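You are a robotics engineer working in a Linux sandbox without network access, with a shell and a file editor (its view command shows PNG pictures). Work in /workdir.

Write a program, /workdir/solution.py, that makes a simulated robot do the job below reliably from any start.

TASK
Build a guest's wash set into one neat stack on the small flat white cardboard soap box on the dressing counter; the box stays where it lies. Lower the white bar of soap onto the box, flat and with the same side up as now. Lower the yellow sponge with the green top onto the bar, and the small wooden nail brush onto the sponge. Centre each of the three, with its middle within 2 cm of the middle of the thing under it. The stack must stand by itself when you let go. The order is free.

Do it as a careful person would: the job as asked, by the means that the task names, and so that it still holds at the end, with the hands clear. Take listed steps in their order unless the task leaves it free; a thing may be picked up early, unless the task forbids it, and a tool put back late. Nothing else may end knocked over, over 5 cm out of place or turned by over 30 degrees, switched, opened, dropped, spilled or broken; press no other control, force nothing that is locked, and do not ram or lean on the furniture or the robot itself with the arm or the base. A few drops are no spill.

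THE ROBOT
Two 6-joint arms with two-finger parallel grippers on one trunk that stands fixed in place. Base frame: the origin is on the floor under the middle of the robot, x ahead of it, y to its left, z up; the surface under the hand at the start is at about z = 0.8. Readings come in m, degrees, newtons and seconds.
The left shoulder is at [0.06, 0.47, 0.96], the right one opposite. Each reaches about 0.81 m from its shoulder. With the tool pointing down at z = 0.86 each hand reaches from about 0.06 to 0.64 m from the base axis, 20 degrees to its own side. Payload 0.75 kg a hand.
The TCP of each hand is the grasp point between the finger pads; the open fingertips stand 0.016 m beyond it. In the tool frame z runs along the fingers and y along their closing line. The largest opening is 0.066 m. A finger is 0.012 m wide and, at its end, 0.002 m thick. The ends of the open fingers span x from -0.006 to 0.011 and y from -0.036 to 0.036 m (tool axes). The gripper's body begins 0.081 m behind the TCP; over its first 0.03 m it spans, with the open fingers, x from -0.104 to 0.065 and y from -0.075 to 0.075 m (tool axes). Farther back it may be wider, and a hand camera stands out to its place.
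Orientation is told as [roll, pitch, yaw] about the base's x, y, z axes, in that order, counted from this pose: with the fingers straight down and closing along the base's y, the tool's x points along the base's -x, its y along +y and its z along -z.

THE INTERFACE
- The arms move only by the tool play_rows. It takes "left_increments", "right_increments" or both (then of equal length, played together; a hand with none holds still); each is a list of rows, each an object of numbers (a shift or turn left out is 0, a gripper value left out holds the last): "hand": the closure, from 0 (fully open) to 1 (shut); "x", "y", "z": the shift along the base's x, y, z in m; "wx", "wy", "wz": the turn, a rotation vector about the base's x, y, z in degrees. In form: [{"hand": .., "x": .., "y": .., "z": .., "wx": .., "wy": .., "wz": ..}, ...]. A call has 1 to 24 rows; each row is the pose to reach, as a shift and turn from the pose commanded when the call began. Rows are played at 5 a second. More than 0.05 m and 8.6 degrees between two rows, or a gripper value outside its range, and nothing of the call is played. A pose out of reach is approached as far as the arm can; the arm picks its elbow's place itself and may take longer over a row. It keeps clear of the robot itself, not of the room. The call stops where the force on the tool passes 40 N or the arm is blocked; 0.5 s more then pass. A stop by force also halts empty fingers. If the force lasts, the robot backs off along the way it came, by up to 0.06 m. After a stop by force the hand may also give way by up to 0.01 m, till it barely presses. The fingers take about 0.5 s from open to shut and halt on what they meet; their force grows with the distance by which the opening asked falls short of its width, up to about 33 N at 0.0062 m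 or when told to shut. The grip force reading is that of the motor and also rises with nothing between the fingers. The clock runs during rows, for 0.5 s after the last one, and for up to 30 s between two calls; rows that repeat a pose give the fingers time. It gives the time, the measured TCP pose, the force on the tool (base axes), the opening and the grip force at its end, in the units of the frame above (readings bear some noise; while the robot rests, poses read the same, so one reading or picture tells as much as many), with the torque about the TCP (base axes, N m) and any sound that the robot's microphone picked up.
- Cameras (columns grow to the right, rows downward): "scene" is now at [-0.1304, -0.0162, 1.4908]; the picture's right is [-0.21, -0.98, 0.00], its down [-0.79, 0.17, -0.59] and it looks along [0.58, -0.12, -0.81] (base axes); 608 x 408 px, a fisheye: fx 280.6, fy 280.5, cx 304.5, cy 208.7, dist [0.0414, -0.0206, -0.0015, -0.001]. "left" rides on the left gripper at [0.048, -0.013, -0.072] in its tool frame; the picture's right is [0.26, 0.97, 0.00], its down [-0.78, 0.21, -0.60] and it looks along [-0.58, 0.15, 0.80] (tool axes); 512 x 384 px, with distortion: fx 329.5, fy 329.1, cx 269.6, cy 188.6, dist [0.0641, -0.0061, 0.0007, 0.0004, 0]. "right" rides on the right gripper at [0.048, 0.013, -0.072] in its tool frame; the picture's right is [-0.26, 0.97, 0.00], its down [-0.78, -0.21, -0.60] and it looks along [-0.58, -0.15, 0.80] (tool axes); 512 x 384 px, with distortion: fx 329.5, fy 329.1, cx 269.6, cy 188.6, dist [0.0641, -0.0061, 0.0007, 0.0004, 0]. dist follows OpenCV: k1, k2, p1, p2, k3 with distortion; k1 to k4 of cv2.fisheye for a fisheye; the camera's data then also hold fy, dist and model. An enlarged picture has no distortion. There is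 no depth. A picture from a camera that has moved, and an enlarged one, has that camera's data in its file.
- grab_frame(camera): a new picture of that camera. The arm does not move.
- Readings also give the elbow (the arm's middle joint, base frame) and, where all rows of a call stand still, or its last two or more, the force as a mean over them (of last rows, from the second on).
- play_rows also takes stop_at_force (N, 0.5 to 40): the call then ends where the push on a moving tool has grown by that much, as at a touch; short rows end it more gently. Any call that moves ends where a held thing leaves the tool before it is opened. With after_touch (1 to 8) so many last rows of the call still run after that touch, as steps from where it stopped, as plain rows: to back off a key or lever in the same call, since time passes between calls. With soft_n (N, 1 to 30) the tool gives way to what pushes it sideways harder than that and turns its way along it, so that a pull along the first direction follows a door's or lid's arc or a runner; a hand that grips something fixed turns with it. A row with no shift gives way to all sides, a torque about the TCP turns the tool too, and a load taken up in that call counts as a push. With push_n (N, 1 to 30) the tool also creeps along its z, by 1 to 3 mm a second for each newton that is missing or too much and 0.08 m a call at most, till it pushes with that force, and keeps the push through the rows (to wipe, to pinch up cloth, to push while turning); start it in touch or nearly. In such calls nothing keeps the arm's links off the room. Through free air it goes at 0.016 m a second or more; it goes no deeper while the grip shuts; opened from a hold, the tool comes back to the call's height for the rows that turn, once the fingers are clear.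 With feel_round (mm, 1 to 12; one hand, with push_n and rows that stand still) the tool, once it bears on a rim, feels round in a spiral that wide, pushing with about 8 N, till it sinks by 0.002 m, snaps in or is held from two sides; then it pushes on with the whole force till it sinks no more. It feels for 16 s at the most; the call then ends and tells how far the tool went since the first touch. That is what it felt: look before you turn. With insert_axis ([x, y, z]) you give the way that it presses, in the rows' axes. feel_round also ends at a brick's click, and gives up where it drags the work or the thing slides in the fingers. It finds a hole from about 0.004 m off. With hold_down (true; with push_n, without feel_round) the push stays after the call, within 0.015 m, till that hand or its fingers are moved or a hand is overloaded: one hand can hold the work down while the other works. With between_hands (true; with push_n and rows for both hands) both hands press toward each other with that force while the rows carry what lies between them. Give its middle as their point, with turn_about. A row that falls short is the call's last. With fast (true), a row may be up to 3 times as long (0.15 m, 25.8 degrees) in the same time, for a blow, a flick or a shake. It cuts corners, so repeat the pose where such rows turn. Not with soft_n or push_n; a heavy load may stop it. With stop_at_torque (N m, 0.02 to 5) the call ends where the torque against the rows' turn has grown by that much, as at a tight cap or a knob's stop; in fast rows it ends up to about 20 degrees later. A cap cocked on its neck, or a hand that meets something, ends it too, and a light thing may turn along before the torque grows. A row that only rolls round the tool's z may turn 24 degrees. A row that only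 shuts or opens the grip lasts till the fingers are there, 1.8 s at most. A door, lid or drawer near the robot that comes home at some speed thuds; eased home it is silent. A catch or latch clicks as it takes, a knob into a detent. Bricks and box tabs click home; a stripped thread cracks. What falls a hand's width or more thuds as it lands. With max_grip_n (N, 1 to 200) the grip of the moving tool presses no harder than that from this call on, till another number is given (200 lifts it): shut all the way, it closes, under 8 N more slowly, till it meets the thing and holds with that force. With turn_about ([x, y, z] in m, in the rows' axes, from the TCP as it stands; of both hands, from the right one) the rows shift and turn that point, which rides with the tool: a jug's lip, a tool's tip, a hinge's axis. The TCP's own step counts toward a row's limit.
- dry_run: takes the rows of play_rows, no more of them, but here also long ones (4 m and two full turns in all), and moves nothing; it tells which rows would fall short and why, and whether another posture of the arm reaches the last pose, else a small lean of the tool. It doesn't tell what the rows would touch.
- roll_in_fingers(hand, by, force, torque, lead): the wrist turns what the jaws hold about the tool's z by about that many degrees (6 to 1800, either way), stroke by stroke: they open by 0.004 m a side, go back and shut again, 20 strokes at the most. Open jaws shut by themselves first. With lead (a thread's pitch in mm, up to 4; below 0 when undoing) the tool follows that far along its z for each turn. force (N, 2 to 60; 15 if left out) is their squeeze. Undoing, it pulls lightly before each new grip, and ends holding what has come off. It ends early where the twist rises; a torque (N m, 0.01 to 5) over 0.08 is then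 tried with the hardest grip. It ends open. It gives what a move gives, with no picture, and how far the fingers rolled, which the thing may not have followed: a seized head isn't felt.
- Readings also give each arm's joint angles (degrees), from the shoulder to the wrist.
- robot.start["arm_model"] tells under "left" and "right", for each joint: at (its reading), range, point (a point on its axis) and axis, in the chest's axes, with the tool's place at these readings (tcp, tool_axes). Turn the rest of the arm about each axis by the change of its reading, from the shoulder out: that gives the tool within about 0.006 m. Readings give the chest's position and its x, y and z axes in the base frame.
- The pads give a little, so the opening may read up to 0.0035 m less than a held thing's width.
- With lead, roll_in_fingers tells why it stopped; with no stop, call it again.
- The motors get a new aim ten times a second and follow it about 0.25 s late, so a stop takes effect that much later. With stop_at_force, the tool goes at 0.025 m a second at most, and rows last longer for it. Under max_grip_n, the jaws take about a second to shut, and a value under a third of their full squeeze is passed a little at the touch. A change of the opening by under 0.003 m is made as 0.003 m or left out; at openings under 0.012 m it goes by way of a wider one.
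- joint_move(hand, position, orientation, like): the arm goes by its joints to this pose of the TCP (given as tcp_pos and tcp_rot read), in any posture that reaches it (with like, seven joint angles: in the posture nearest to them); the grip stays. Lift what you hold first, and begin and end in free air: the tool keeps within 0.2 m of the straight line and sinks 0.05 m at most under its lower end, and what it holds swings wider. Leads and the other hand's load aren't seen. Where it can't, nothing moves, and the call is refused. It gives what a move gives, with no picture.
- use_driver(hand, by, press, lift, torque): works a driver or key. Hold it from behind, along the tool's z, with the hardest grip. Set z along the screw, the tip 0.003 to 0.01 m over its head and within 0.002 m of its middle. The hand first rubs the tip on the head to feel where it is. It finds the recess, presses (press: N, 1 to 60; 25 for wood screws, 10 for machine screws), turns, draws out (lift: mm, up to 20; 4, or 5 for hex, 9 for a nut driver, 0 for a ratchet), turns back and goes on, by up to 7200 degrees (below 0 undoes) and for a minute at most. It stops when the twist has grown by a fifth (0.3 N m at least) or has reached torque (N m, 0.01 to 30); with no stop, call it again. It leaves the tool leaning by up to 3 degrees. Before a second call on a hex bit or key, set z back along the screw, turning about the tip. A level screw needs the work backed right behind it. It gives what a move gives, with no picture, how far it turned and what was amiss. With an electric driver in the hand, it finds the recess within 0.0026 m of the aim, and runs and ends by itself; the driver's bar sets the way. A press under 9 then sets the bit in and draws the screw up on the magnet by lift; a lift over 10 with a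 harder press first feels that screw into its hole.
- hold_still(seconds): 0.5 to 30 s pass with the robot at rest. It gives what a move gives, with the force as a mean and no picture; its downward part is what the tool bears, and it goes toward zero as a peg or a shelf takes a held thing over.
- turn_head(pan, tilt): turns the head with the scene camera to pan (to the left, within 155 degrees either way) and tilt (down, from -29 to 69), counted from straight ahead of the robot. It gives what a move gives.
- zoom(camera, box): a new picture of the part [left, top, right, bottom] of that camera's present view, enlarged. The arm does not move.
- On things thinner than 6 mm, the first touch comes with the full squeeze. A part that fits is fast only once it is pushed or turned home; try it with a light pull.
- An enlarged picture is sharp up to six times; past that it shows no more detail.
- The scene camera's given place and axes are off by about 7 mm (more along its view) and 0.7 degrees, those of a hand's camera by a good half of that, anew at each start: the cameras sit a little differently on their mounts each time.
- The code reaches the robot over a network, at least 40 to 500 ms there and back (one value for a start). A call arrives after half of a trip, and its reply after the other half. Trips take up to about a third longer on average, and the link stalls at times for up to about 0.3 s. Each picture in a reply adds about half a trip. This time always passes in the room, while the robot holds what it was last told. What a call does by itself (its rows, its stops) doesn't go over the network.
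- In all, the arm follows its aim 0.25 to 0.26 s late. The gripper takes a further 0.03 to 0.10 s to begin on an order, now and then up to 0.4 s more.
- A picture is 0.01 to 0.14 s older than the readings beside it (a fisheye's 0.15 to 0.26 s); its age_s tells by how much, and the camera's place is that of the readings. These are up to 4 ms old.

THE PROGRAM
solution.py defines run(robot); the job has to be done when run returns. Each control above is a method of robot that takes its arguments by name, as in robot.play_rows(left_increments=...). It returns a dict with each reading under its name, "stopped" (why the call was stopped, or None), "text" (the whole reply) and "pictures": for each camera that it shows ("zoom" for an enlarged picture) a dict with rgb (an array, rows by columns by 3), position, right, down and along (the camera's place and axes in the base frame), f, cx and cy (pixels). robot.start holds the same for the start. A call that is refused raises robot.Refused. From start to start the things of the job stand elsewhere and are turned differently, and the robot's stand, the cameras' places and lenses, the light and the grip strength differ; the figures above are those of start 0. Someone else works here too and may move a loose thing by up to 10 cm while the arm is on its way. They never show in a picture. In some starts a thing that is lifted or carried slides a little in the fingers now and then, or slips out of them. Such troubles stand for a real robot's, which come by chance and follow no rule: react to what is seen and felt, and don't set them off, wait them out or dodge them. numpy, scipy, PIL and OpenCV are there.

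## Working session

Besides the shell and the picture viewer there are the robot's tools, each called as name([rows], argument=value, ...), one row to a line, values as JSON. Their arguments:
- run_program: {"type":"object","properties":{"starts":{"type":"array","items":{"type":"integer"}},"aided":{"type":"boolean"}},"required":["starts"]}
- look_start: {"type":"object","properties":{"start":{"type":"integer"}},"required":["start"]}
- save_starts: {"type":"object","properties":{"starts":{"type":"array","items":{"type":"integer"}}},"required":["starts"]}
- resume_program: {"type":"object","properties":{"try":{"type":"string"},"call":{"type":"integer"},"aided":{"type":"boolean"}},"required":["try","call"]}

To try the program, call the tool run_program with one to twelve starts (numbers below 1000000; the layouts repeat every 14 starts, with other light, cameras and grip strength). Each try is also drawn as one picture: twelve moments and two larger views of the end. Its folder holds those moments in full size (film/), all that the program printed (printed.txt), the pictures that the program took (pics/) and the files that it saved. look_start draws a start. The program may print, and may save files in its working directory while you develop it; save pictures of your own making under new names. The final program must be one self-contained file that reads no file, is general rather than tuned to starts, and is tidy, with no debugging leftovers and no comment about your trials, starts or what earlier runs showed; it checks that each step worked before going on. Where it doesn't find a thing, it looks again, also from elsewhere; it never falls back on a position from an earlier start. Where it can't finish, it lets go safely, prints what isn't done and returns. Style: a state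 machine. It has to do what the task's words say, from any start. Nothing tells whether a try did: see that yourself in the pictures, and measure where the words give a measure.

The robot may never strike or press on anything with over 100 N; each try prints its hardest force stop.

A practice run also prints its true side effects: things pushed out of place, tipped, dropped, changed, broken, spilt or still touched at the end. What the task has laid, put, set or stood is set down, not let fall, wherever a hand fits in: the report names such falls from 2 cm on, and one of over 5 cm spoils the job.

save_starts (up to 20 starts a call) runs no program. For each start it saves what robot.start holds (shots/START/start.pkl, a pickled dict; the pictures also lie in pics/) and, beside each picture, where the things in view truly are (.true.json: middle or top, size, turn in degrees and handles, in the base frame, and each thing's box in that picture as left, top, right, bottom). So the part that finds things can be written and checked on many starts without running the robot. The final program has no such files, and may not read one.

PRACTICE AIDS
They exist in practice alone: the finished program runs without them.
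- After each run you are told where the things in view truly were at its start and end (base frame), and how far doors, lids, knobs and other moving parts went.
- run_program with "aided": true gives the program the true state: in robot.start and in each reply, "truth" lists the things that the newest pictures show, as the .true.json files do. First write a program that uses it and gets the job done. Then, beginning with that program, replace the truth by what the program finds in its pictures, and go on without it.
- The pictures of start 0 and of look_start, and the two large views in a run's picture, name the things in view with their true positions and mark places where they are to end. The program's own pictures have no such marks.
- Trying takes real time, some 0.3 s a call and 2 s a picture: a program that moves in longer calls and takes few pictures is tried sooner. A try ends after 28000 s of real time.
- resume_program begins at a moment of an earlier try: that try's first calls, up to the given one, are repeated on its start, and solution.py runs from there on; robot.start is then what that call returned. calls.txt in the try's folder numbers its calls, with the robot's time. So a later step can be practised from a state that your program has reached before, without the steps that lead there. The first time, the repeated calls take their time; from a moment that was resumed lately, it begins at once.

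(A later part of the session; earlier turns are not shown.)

```bash
cd /workdir && cat src/p1_base.py src/p2*.py
```

```text
"""Stack a bar of soap, a sponge and a nail brush on a soap box with two arms.

The head camera surveys the counter, a planner picks the next move (straight onto the stack, or by
way of a free spot where one arm cannot reach both ends), and the hand camera steers each grasp
and measures each target. A new survey after every move checks the outcome.
"""
from collections import Counter
from contextlib import suppress
from copy import copy
from dataclasses import dataclass, field, replace
from enum import Enum, auto
from itertools import product, starmap

import cv2
import numpy as np
from scipy.linalg import block_diag
from scipy.ndimage import gaussian_filter1d, map_coordinates, maximum_filter1d, minimum_filter, minimum_filter1d
from scipy.spatial.transform import Rotation

COUNTER_Z = 0.8
LAYERS = ("box", "soap", "sponge", "brush")
UP = np.array([0.0, 0.0, 1.0])


# ---------------------------------------------------------------------------------- geometry

def turn(vector):
    """Rotation matrix of a rotation vector in degrees."""
    return cv2.Rodrigues(np.radians(np.asarray(vector, float)))[0]


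def turn_vector(matrix):
    return Rotation.from_matrix(matrix).as_rotvec(degrees=True)


def attitude(yaw, lean=0.0, roll=0.0):
    """The tool's axes; with no angles the fingers point down and close along the base's y."""
    angles = np.stack(np.broadcast_arrays(roll, lean, yaw), axis=-1)
    return Rotation.from_euler("xyz", angles, degrees=True).as_matrix() * [-1, 1, -1]


def angles_of(axes):
    """The yaw, lean and roll of the tool's axes."""
    return Rotation.from_matrix(axes * [-1, 1, -1]).as_euler("xyz", degrees=True)[::-1]


def compose(outer, inner):
    """Chain two frames, each a pair of axes and origin."""
    return outer[0] @ inner[0], outer[0] @ inner[1] + outer[1]


def inverse(frame):
    return frame[0].T, -frame[0].T @ frame[1]


def placed(points, frame):
    return points @ frame[0].T + frame[1]


def raised(frame, height):
    return frame[0], frame[1] + UP * height


def wrap(angle, period=360.0):
    return (angle + period / 2) % period - period / 2


def ramp(value, low, high):
    """0 at low, 1 at high, straight between."""
    return np.clip((value - low) / (high - low), 0.0, 1.0)


def rounded_solid(length, width, corner, profile):
    """Vertices of a convex solid: rounded rectangles at the (height, inset) pairs of profile."""
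    vertices = []
    for (height, inset), quarter, step in product(profile, range(4), range(7)):
        radius = max(corner - inset, 0.0)
        angle, diagonal = np.radians(90 * quarter + 15 * step), np.radians(90 * quarter + 45)
        vertices.append([
            np.sign(np.cos(diagonal)) * (length / 2 - inset - radius) + radius * np.cos(angle),
            np.sign(np.sin(diagonal)) * (width / 2 - inset - radius) + radius * np.sin(angle),
            height])
    return np.array(vertices)


@dataclass(frozen=True, eq=False)
class Shape:
    """A thing in one posture; its frame lies in the middle of its underside, x lengthwise.

    The vertices give the outline of its main colour; parts are its layers, each a colour and vertices.
    """
    size: tuple
    colour: str
    vertices: np.ndarray
    parts: tuple = ()

    def tumbled(self, *vector):
        """The same thing, resting on the face that a turn brings down."""
        rotation = turn(vector)
        size = np.abs(rotation) @ self.size
        frame = rotation, (UP * size[2] - rotation @ UP * self.size[2]) / 2
        return Shape(tuple(size), self.colour, placed(self.vertices, frame),
                     tuple((colour, placed(vertices, frame)) for colour, vertices in self.parts))


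def slab(length, width, corner, bottom, top, bevel):
    return rounded_solid(length, width, corner, [
        (bottom, bevel), (bottom + 1.6 * bevel, 0.0), (top - 1.6 * bevel, 0.0), (top, bevel)])


BOX = Shape((0.092, 0.062, 0.034), "carton", slab(0.092, 0.061, 0.007, 0.0, 0.034, 0.0023))
SOAP = Shape((0.087, 0.057, 0.030), "white", rounded_solid(0.087, 0.055, 0.023, [
    (0.015 + 0.015 * np.sin(angle), 0.011 * (1 - np.cos(angle))) for angle in np.radians(np.arange(-90, 91, 15))]))
SPONGE = Shape((0.096, 0.066, 0.032), "sponge", slab(0.096, 0.0655, 0.0075, 0.0, 0.032, 0.0017), (
    ("yellow", slab(0.096, 0.0655, 0.0075, 0.0, 0.0245, 0.0017)),
    ("green", slab(0.096, 0.0655, 0.0075, 0.0245, 0.032, 0.0017))))
WOOD = slab(0.095, 0.036, 0.012, 0.015, 0.034, 0.0025)
BRUSH = Shape((0.095, 0.036, 0.034), "wood", WOOD, (
    ("bristles", slab(0.082, 0.025, 0.006, 0.0, 0.015, 0.0)), ("wood", WOOD)))
ROLLS = ((180, 0, 0), (90, 0, 0), (-90, 0, 0))
UPENDS = (-120 * np.ones(3) / np.sqrt(3), 120 * np.array([1, -1, 1]) / np.sqrt(3))
POSTURES = {"box": [BOX], "soap": [SOAP],
            "sponge": [SPONGE, *starmap(SPONGE.tumbled, ROLLS + UPENDS)],
            "brush": [BRUSH, *starmap(BRUSH.tumbled, ROLLS)]}


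@dataclass(frozen=True)
class Spot:
    """How a thing lies: its posture, the middle of its underside, its heading and its tilts about x and y."""
    shape: Shape
    x: float = 0.45
    y: float = 0.0
    z: float = COUNTER_Z
    yaw: float = 0.0
    tilt_x: float = 0.0
    tilt_y: float = 0.0

    @property
    def point(self):
        return np.array([self.x, self.y, self.z])

    @property
    def frame(self):
        return turn([self.tilt_x, self.tilt_y, 0]) @ turn(UP * self.yaw), self.point

    @property
    def top(self):
        return self.z + self.shape.size[2]

    @property
    def is_standing(self):
        return self.shape.size[2] > 0.05

    @property
    def is_overturned(self):
        return np.hypot(self.tilt_x, self.tilt_y) > 90

    @property
    def is_stacked(self):
        return self.z > COUNTER_Z + 0.02 and not self.is_overturned

    def moved(self, dx, dy, dyaw=0.0):
        return replace(self, x=self.x + dx, y=self.y + dy, yaw=wrap(self.yaw + dyaw))

    def distance(self, other):
        return float(np.hypot(self.x - other.x, self.y - other.y))

    def footprint(self, inset=0.0):
        """Points spread over the underside."""
        length, width = np.array(self.shape.size[:2]) / 2 - inset
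        return placed(np.array(list(product(np.linspace(-length, length, 5), (-width, 0, width), [0]))), self.frame)

    def covers(self, points):
        """Whether any of the points is over or under the thing."""
        local = placed(np.atleast_2d(points), inverse(self.frame))
        return bool(np.all(np.abs(local[:, :2]) < np.array(self.shape.size[:2]) / 2, axis=1).any())


def shapes_of(things):
    return {name: spot.shape for name, spot in things.items()}


# ------------------------------------------------------------------------------------ vision

class View:
    """A picture with its camera, and maps of how well each pixel fits each thing's colour."""

    def __init__(self, picture, offset=0.0, counter=None):
        self.picture = picture
        self.position = np.asarray(picture["position"], float) + offset
        self.axes = np.array([picture[axis] for axis in ("right", "down", "along")], float)
        self.rgb = cv2.GaussianBlur(picture["rgb"].astype(np.float32), (0, 0), 0.9)
        self.height, self.width = self.rgb.shape[:2]
        self.hidden = np.zeros((self.height, self.width), np.uint8)
        self.pixels_per_m = picture["f"] * abs(self.axes[2, 2]) / (self.position[2] - COUNTER_Z)
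        self._classify(counter)

    def _classify(self, counter):
        """Colours count relative to the counter's, which takes out the light's cast."""
        log = np.log(self.rgb + 4)
        tones = np.dstack([log[..., 0] - log[..., 1], log[..., 2] - log[..., 1], log.mean(2)])
        samples = tones[::4, ::4].reshape(-1, 3)
        samples = samples[samples[:, 2] > np.percentile(samples[:, 2], 90) - 0.8]
        share = 30 if counter is None else 5
        counter = np.median(samples, axis=0) if counter is None else counter
        for _ in range(3):
            near = np.linalg.norm(samples[:, :2] - counter[:2], axis=1)
            counter = np.median(samples[near <= max(0.05, np.percentile(near, share))], axis=0)
        self.counter = counter
        red, blue, light = np.moveaxis(tones - counter, 2, 0)
        lit = ramp(light, -1.0, -0.7)
        white = ramp(blue - red, 0.04, 0.12) * ramp(red, -0.2, -0.14) * ramp(blue, 0.34, 0.26) * lit
        green = ramp(red, -0.2, -0.4) * ramp(blue, 0.0, -0.1)
        yellow = ramp(blue + red, -0.2, -0.4) * ramp(blue, -0.25, -0.4)
        wood = ramp(red - blue, 0.13, 0.27) * ramp(red, 0.03, 0.09) * ramp(red, 0.45, 0.35) * lit
        self.tones = red, blue, light
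        self.maps = {
            "white": white,
            "green": green,
            "yellow": yellow * (1 - green),
            "sponge": np.maximum(green, yellow),
            "dark": ramp(light, -0.8, -1.2) * (1 - green)}
        lettering = cv2.getStructuringElement(cv2.MORPH_ELLIPSE, (int(0.005 * self.pixels_per_m) * 2 + 1,) * 2)
        self.maps["carton"] = cv2.morphologyEx(white, cv2.MORPH_CLOSE, lettering)
        self.maps["wood"] = cv2.morphologyEx(wood * (1 - yellow), cv2.MORPH_CLOSE, lettering)
        ink = ramp(cv2.morphologyEx(light, cv2.MORPH_BLACKHAT, lettering), 0.1, 0.25)
        self.maps["print"] = cv2.dilate(ink, lettering)
        mottling = cv2.cornerMinEigenVal(light, int(0.004 * self.pixels_per_m) * 2 + 1)
        self.maps["bristles"] = ramp(mottling, 0.025 ** 2, 0.05 ** 2)

    def shifted(self, motion):
        """The same picture with its camera moved by a frame."""
        twin = copy(self)
        twin.position, twin.axes = motion[0] @ self.position + motion[1], self.axes @ motion[0].T
        return twin

    def project(self, points):
        local = (points - self.position) @ self.axes.T
        flat = local[..., :2] / np.maximum(local[..., 2:], 0.005)
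        radius = np.maximum(np.linalg.norm(flat, axis=-1, keepdims=True), 1e-9)
        picture = self.picture
        if picture.get("model") == "fisheye":
            angle = np.arctan(radius)
            flat = flat * angle * np.polyval([*picture["dist"][::-1], 1], angle ** 2) / radius
        elif picture.get("model") == "radial":
            k1, k2 = picture["dist"][:2]
            flat = flat * np.polyval([k2, k1, 1], np.minimum(radius, 1.5) ** 2)
        return flat * [picture["f"], picture.get("fy", picture["f"])] + [picture["cx"], picture["cy"]]

    def outline(self, vertices, frame, count=90):
        """Points of a convex solid, in its own frame, evenly spread along its outline."""
        pixels = self.project(placed(vertices, frame))
        loop = cv2.convexHull(pixels.astype(np.float32), returnPoints=False).ravel()
        loop = np.append(loop, loop[0])
        arc = np.append(0, np.cumsum(np.linalg.norm(np.diff(vertices[loop], axis=0), axis=1)))
        steps = (np.arange(count) + 0.5) * arc[-1] / count
        return np.column_stack([np.interp(steps, arc, vertices[loop, axis]) for axis in range(3)])

    def silhouette(self, vertices, frame):
        mask = np.zeros((self.height, self.width), np.uint8)
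        hull = cv2.convexHull(self.project(placed(vertices, frame)).astype(np.float32))
        return cv2.fillConvexPoly(mask, np.int32(hull * 8), 1, shift=3)

    def layers(self, shape, frame):
        """The colour and the vertices of each part of a thing, the nearest last."""
        return sorted(shape.parts or [(shape.colour, shape.vertices)],
                      key=lambda part: -np.linalg.norm(placed(part[1].mean(axis=0), frame) - self.position))

    def sample(self, image, pixels, outside=0.0):
        return map_coordinates(image, [pixels[..., 1], pixels[..., 0]], output=np.float32, order=1, cval=outside)


def find_edges(view, colour, pixels, blocked, backdrop, span):
    """Seek along an outline's normals for a sharp edge with the colour inside and not outside.

    Against the backdrop, which has that colour too, any sharp edge counts. Gives the normals, the
    distance to the edge along each, its strength, and which were in sight.
    """
    tangents = np.roll(pixels, -1, axis=0) - np.roll(pixels, 1, axis=0)
    normals = tangents[:, ::-1] * [1, -1] / (np.linalg.norm(tangents, axis=1, keepdims=True) + 1e-9)
    normals *= np.sign(np.sum(normals * (pixels - pixels.mean(axis=0))))
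    rim = int(np.clip(np.median(np.linalg.norm(np.diff(pixels, axis=0), axis=1)) * 1.5, 3, 14))
    steps = np.arange(-span - rim - 2, span + 6.01, 0.5)
    lines = pixels[:, None] + steps[:, None] * normals[:, None]
    clear = view.sample(blocked, lines, outside=1.0) < 0.01
    usable = minimum_filter1d(clear, 13, axis=1) & (np.abs(steps) <= span)
    share = gaussian_filter1d(view.sample(view.maps[colour], lines), 2, axis=1)
    inside = maximum_filter1d(share, 2 * rim + 1, axis=1, origin=rim)
    outside = np.roll(share * (1 - view.sample(backdrop, lines)), -6, axis=1)
    gate = np.maximum(inside - outside, 0) * usable
    colours = np.stack([view.sample(view.rgb[..., channel], lines) for channel in range(3)])
    contrast = np.linalg.norm(gaussian_filter1d(np.log(colours + 30), 1.5, axis=2, order=1), axis=0)
    merit = gate * np.sqrt(contrast) * (1 - 0.4 * (steps / span) ** 2)
    best = np.argmax(merit, axis=1)
    strength = (gate * ramp(contrast, 0.003, 0.012))[np.arange(len(pixels)), best]
    peak = (contrast * (np.abs(steps - steps[best][:, None]) <= 2)) ** 4 + 1e-20
    return normals, peak @ steps / peak.sum(axis=1), strength, usable[:, np.argmin(np.abs(steps))]


def fit(view, shapes, frames_of, mean, information, spans, start=None):
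    """Move solids until their outlines lie on the picture's edges, seeking within each span in turn.

    frames_of turns the parameters into a frame for each solid; mean and information are the prior.
    Gives the parameters, their information matrix and the support for each solid.
    """
    values = np.array(mean if start is None else start, float)
    probes = np.diag(0.02 / np.sqrt(np.diag(information)))
    for span in spans:
        frames = frames_of(values)
        probed = [frames_of(values + probe) for probe in probes]
        masks = {name: view.silhouette(shapes[name].vertices, frame) for name, frame in frames.items()}
        rows, misses, weights, support = [], [], [], {}
        for name, frame in frames.items():
            points = view.outline(shapes[name].vertices, frame)
            pixels = view.project(placed(points, frame))
            blocked, backdrop = surroundings(view, name, frames, masks, span)
            normals, miss, strength, in_sight = find_edges(view, shapes[name].colour, pixels, blocked, backdrop, span)
            shifts = [view.project(placed(points, moved[name])) - pixels for moved in probed]
            rows.append(np.einsum("knc,nc->nk", shifts, normals) / np.diag(probes))
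            misses.append(miss)
            weights.append(ramp(strength, 0.15, 0.5))
            on_edge = in_sight & (strength > 0.2) & (np.abs(miss) < 2.5)
            support[name] = Support(in_sight.mean(), on_edge.sum() / max(in_sight.sum(), 1))
        rows, misses, weights = np.vstack(rows), np.concatenate(misses), np.concatenate(weights)
        change, scale = np.zeros(len(values)), max(0.8, span / 4)
        for softness in (4, 2, 1, 1):
            trust = weights / (1 + ((misses - rows @ change) / (softness * scale)) ** 2) / (3 * scale) ** 2
            posterior = information + rows.T @ (rows * trust[:, None])
            change = np.linalg.solve(posterior, rows.T @ (trust * misses) + information @ (mean - values))
        values = values + change
    return values, posterior, support


def surroundings(view, name, frames, masks, span):
    """The pixels in which a solid's outline cannot be seen, and those with its own colour behind it.

    The soap's faint rim against the white box counts only in the last, fine steps of a fit, and
    the box's rim close beside it not at all.
    """
    blocked, backdrop, point = view.hidden.copy(), np.zeros_like(view.hidden), frames[name][1]
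    margin = np.ones((int(0.005 * view.pixels_per_m) * 2 + 1,) * 2)
    for other in frames.keys() - {name}:
        other_point = frames[other][1]
        if abs(other_point[2] - point[2]) > 0.02:
            in_front = other_point[2] > point[2]
        else:
            in_front = np.linalg.norm(other_point - view.position) < np.linalg.norm(point - view.position)
        alike, fine = {name, other} == {"soap", "box"}, span < 0.004 * view.pixels_per_m
        if alike and fine and in_front:
            blocked |= cv2.dilate(masks[other], margin)
        elif alike and fine:
            backdrop |= cv2.dilate(masks[other], margin)
        elif alike or in_front:
            blocked |= masks[other]
    return blocked, backdrop


def lettering(view, frame):
    """Where the lettering on the soap's top lies off its middle, in its frame; None if none shows."""
    cell = 0.0004
    points = np.stack(np.broadcast_arrays(np.arange(-0.033, 0.033, cell)[:, None],
                                          np.arange(-0.015, 0.015, cell), 0.0), axis=-1)
    pixels = view.project(placed(points + UP * SOAP.size[2], frame))
    clear = view.sample(view.hidden, pixels, outside=1.0) < 0.01
    ink = cv2.morphologyEx(view.sample(view.tones[2], pixels), cv2.MORPH_BLACKHAT, np.ones((9, 9)))
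    ink = ramp(ink, 0.035, 0.06) * minimum_filter(clear, 9, mode="constant")
    if ink.sum() * cell ** 2 < 2e-5:
        return None
    return np.average(points.reshape(-1, 3), axis=0, weights=ink.ravel()) * [clear.mean() > 0.9, 1, 0]


def overlap(first, second):
    """How far two maps agree, from 0 to 1."""
    return np.minimum(first, second).sum() / max(np.maximum(first, second).sum(), 1.0)


def rocked(view, spot):
    """The soap's spot, tilted about its middle as its lettering shows; its outline tells too little."""
    offset, half = lettering(view, spot.frame), SOAP.size[2] / 2
    if offset is None or np.linalg.norm(offset * [0.5, 1, 0]) < 0.0016:
        return spot
    top = spot.frame[0] @ (offset + UP * half)
    top /= np.linalg.norm(top)
    tilt = np.degrees(np.cross(UP, top) / np.sinc(np.arccos(top[2]) / np.pi))
    return Spot(SOAP, *(placed(UP * half, spot.frame) - top * half), spot.yaw, *tilt[:2])


@dataclass(frozen=True)
class Support:
    """The share of an outline that is in sight, and the share of that which lies on edges."""
    in_sight: float
    confirmed: float


def confirmed(support):
    """The share of all outlines in sight that lies on edges; little in sight counts for less."""
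    return sum(share.in_sight * share.confirmed for share in support.values()) / max(
        sum(share.in_sight for share in support.values()), 0.35)
```

```bash
cd /workdir && ls src; cat src/p3*.py; ls runs/037_start96/pics | grep png | tr '\n' ' '
```

```text
p1_base.py
p2_vision.py
p3_survey.py
p4_plan.py
p5_arm.py
p6_job.py

# ------------------------------------------------------------------------------------ survey

CELL = 0.0025
GRID_X = np.arange(0.2, 0.7, CELL)
GRID_Y = np.arange(-0.4, 0.5, CELL)
LIKELY = 0.65
CERTAIN = 0.85


def from_above(view, image, z):
    """An image of a view, laid out on the level plane at z: rows along x, columns along y."""
    plane = np.stack(np.broadcast_arrays(GRID_X[:, None], GRID_Y[None, :], z), axis=-1)
    return view.sample(image, view.project(plane))


def regions(view, things):
    """The pixels in which each thing should show, given those in front of it."""
    order = sorted(things, key=lambda name: (round(things[name].z, 2), -things[name].x))
    labels = np.full((view.height, view.width), -1)
    for index, name in enumerate(order):
        spot = things[name]
        vertices = np.vstack([spot.shape.vertices, *(vertices for _, vertices in spot.shape.parts)])
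        labels[view.silhouette(vertices, spot.frame) > 0] = index
    return {name: (labels == index) & (view.hidden == 0) for index, name in enumerate(order)}


def colour_match(view, spot, region):
    """How well a region has a thing's colours, from 0 to 1; lettering speaks against the soap."""
    matches = np.full(region.shape, np.nan)
    for colour, vertices in view.layers(spot.shape, spot.frame):
        matches = np.where(view.silhouette(vertices, spot.frame), view.maps[colour], matches)
    matches = matches[region & np.isfinite(matches)]
    return float(matches.mean() - (inked(view, region) if spot.shape is SOAP else 0.0)) if matches.size else 0.0


def inked(view, region):
    core = cv2.erode(region.astype(np.uint8), np.ones((int(np.sqrt(region.sum()) / 3) + 1,) * 2)) > 0
    return float(view.maps["print"][core].mean()) if core.any() else 0.0


def carried(group, origin, target):
    """A group of things after the rigid move that takes the spot origin to target."""
    rotation = turn(UP * (target.yaw - origin.yaw))
    return {name: Spot(spot.shape, *(rotation @ (spot.point - origin.point) + target.point),
                       wrap(spot.yaw + target.yaw - origin.yaw)) for name, spot in group.items()}


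def candidates(view, group, count=3, turns=range(-90, 90, 15)):
    """The likeliest places of a pile of things, by matching its outline all over the counter."""
    base = next(iter(group.values()))
    level = (base.z + max(spot.top for spot in group.values())) / 2
    ray = base.point - view.position
    maps = [from_above(view, view.maps[spot.shape.colour] * (1 - view.hidden), level) for spot in group.values()]
    scores = []
    for angle in turns:
        labels = np.zeros((97, 97), np.uint8)
        for index, spot in enumerate(carried(group, base, base.moved(-base.x, -base.y, angle)).values(), 1):
            points = placed(spot.shape.vertices, spot.frame)
            flat = (points + np.outer(level - points[:, 2], ray / ray[2]))[:, 1::-1] / CELL + 48
            cv2.fillConvexPoly(labels, np.int32(cv2.convexHull(flat.astype(np.float32)) * 8), index, shift=3)
        score = 0
        for index, colours in enumerate(maps, 1):
            inside = np.float32(labels == index)
            ring = cv2.dilate(inside, np.ones((7, 7))) * (labels == 0)
            score = score + cv2.filter2D(colours, -1, inside - 2 * ring, borderType=cv2.BORDER_CONSTANT)
        scores.append(score / np.count_nonzero(labels))
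    best, turned = np.max(scores, axis=0), np.argmax(scores, axis=0)
    for _ in range(count):
        row, column = np.unravel_index(np.argmax(best), best.shape)
        if best[row, column] < 0.25:
            return
        yield carried(group, base, base.moved(
            GRID_X[row] - base.x, GRID_Y[column] - base.y, turns[turned[row, column]]))
        cv2.circle(best, (int(column), int(row)), 16, 0, -1)


def nudged(things, changes):
    """Things shifted and turned by three numbers each; under the sponge the soap goes with the box."""
    changes = dict(zip(things, np.reshape(changes, (-1, 3))))
    if {"box", "soap", "sponge"} <= things.keys() and things["sponge"].z > things["soap"].z:
        changes["soap"] = changes["box"]
    return {name: spot.moved(*changes[name]) for name, spot in things.items()}


def swayed(pile, tilt):
    """A pile with all that rests on the soap's domed top tilted about x and y."""
    pile, slope = dict(pile), np.radians([-tilt[1], tilt[0]])
    for name in list(pile)[2:]:
        rise = (pile[name].point - pile["soap"].point)[:2] @ slope
        pile[name] = replace(pile[name], z=pile[name].z + rise, tilt_x=tilt[0], tilt_y=tilt[1])
    return pile


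def refine(view, group, keep_base):
    """Fit a pile of things to a view. Gives them level, each with its middle where it shows, and the likeness."""
    def spots_of(values):
        return swayed(nudged(group, values[2:]), values[:2])

    sigmas = np.array([6, 6, *[0.006, 0.006, 7] * len(group)])
    sigmas[2:5] *= 0.02 if keep_base else 1.0
    values, _, support = fit(
        view, shapes_of(group), lambda trial: {name: spot.frame for name, spot in spots_of(trial).items()},
        np.zeros(len(sigmas)), np.diag(sigmas ** -2.0), (8, 8, 5, 3, 3))
    spots = spots_of(values)
    level = {name: Spot(spot.shape, *placed(UP * spot.shape.size[2] / 2, spot.frame)[:2], group[name].z, spot.yaw)
             for name, spot in spots.items()}
    return level, likeness(view, spots, support)


def likeness(view, group, support):
    """How sure it is, from 0 to 1, that a fitted pile is what the picture shows."""
    shown, top = regions(view, group), list(group)[-1]
    matches = [colour_match(view, spot, shown[name]) for name, spot in group.items()]
    match = np.average(matches, weights=[shown[name].sum() + 1 for name in group])
    blank = 1 - ramp(inked(view, shown[top]), 0.1, 0.4) if top == "box" else 0.0
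    return (min(match, matches[-1]) + confirmed(support) - blank) / 2


def layered(view, pile, count):
    """A pile with so many of the layers on its base found each by itself, from the top down.

    The soap is where it accounts for the white beside the box, and covers none of the print.
    """
    pile, view, base = dict(pile), copy(view), next(iter(pile.values()))
    on_base = view.silhouette(base.shape.vertices, base.frame)
    view.maps = {**view.maps, "white": view.maps["white"] * (1 - on_base / 2) - view.maps["print"] * on_base}
    for name in list(pile)[:0:-1][:count]:
        places = (found[name] for found in candidates(view, {name: pile[name]}))
        pile[name] = next((place for place in places if place.distance(base) < 0.06), pile[name])
        covered = regions(view, {name: pile[name]})[name]
        view.maps = {colour: np.where(covered, 0.3, share) for colour, share in view.maps.items()}
    return pile


def fits_of(view, group):
    """Fits of a thing or a pile, each with its likeness; the less of a pile has to have moved, the likelier."""
    trials = [(guess, 1, False) for guess in candidates(view, next(candidates(view, group, 1), group))]
    trials += product([group], range(1, min(len(group), 3)), (True, False))
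    for guess, count, keep_base in trials:
        found, sureness = refine(view, layered(view, guess, count), keep_base)
        yield found, sureness + 0.04 * keep_base - 0.03 * (count - 1)


def locate(view, group):
    """Find a pile of things (bottom first), the top one in any posture; None where nothing fits."""
    top, expected = list(group.items())[-1]
    best, best_likeness = None, LIKELY
    for shape in sorted(POSTURES[top], key=lambda shape: shape is not expected.shape):
        for found, sureness in fits_of(view, {**group, top: replace(expected, shape=shape)}):
            sureness -= 0.0 if shape is expected.shape else 0.05
            if sureness > best_likeness:
                best, best_likeness = found, sureness
        if best_likeness > CERTAIN:
            break
    return best


def without_things(view, things):
    """The view with the known things counted as hidden."""
    view = copy(view)
    view.hidden = view.hidden | np.any(list(regions(view, things).values()), axis=0)
    return view


def without_colours(view, names):
    """The view with all that has the colour of the named things counted as hidden."""
    view = copy(view)
    for name in names:
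        patches = np.uint8(view.maps[POSTURES[name][0].colour] > 0.5)
        view.hidden = view.hidden | cv2.morphologyEx(patches, cv2.MORPH_OPEN, np.ones((5, 5)))
    return view


def with_loose(view, things):
    """Known things, together with those of the rest that rest on the counter beside them."""
    things = dict(things)
    for name in LAYERS:
        loose = None if name in things else locate(without_things(view, things), {name: Spot(POSTURES[name][0])})
        if loose and not any(spot.covers(loose[name].footprint(0.008))
                             for spot in things.values() if not spot.is_stacked):
            things.update(loose)
    return things


def glimpse(view, name, places):
    """Roughly where a thing lies askew: the best fit near any of some places, taken as flat; else None."""
    best, best_merit = None, 0.25
    for shape in POSTURES[name]:
        for guess in candidates(view, {name: Spot(shape)}):
            found, sureness = refine(view, guess, False)
            merit = sureness - min(map(found[name].distance, places))
            if merit > best_merit:
                best, best_merit = replace(found[name], shape=POSTURES[name][0]), merit
    return best


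def interpret(view, pile):
    """Where the four things are: the stack is the expected pile, a lower part of it, or its top alone on the box."""
    stacks = [list(pile)[:height] for height in range(len(pile), 0, -1)]
    if len(pile) > 2:
        stacks.append(["box", list(pile)[-1]])
    best, best_area = {}, 0.0
    for names in stacks:
        floors = COUNTER_Z + np.cumsum([0, *(pile[name].shape.size[2] for name in names)])
        stack = locate(without_colours(view, {"sponge", "brush"} - set(names)),
                       {name: replace(pile[name], z=floor) for name, floor in zip(names, floors)})
        if stack is None or not all(stack[lower].covers(stack[upper].point) for lower, upper in zip(names, names[1:])):
            continue
        things = with_loose(view, stack)
        area = sum(region.sum() * (2 * colour_match(view, things[name], region) - 1)
                   for name, region in regions(view, things).items())
        if (len(things), area) > (len(best), 1.01 * best_area):
            best, best_area = things, area
    return best


def clutter_and_edge(view, things):
    """For each cell of the grid, the distance to other belongings and to the counter's front edge.

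    Belongings are patches of some size with sharp edges or a strong colour; shadows and stains are not.
    """
    red, blue, light = view.tones
    edge = GRID_X[front_edge(from_above(view, light, COUNTER_Z), things)]
    inland = np.broadcast_to(GRID_X[:, None] - edge, (len(GRID_X), len(GRID_Y)))
    covered = np.any(list(regions(view, things).values()), axis=0)
    covered = cv2.dilate(from_above(view, np.float32(covered), COUNTER_Z), np.ones((11, 11))) > 0
    smooth = cv2.morphologyEx(light, cv2.MORPH_GRADIENT, np.ones((3, 3))) < 0.14
    bare = from_above(view, np.float32(smooth & (np.hypot(red, blue) < 0.2) & (light > -1)), COUNTER_Z) > 0.5
    _, patches = cv2.connectedComponents(np.uint8(~bare & ~covered & (inland > 0.02)))
    clutter = (patches > 0) & (np.bincount(patches.ravel())[patches] * CELL ** 2 > 0.0004)
    return cv2.distanceTransform(np.uint8(~clutter), cv2.DIST_L2, 5) * CELL, inland


def front_edge(light, things):
    """The grid row of the counter's front edge: the farthest long line before the nearest thing."""
    steps = np.abs(gaussian_filter1d(light, 1, axis=0, order=1))
    lines = np.median(maximum_filter1d(steps, 5, axis=0)[:, np.abs(GRID_Y) < 0.25], axis=1)
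    lines[GRID_X > min(spot.x for spot in things.values())] = 0
    return int(np.flatnonzero(lines >= min(0.02, lines.max()))[-1])

000_left.png 000_right.png 000_scene.png 003_left.png 008_right.png 010_zoom.png 014_left.png 016_left.png 018_left.png 021_left.png 023_left.png 036_left.png 038_left.png 040_left.png 043_left.png 045_left.png 047_left.png 049_left.png 052_left.png 054_left.png 056_left.png 059_left.png 061_left.png 063_left.png 076_left.png 109_zoom.png 112_left.png 114_left.png 116_left.png 118_left.png 121_left.png 133_left.png 135_left.png 137_left.png 139_left.png 141_left.png 144_left.png 146_left.png 148_left.png 150_left.png 153_left.png 162_left.png 191_zoom.png 197_right.png 199_right.png 202_right.png 204_right.png 206_right.png 208_right.png 210_right.png 212_right.png 214_right.png 216_right.png 227_right.png 265_zoom.png 270_left.png 272_left.png 274_left.png 276_left.png 278_left.png 289_left.png 291_left.png 293_left.png 295_left.png 298_left.png 300_left.png 302_left.png 304_left.png 306_left.png 308_left.png 331_zoom.png 335_left.png 338_left.png 340_left.png 342_left.png 344_left.png 355_left.png 363_zoom.png 368_left.png 370_left.png 372_left.png 374_left.png 376_left.png 386_left.png 398_zoom.png 441_zoom.png 446_left.png 448_left.png 450_left.png 452_left.png 454_left.png 470_zoom.png 474_right.png 483_zoom.png 526_zoom.png 530_right.png 541_zoom.png 545_right.png 557_zoom.png 600_zoom.png 603_left.png 605_left.png 607_left.png 609_left.png 611_left.png 620_left.png 632_zoom.png 636_left.png 638_left.png 641_left.png 643_left.png 645_left.png 655_left.png 681_zoom.png 723_zoom.png 727_right.png 737_zoom.png 742_right.png 753_zoom.png 794_zoom.png 798_left.png 800_left.png 802_left.png 804_left.png 806_left.png 814_left.png 824_zoom.png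 828_right.png 839_zoom.png 883_zoom.png 887_right.png 899_zoom.png 
```

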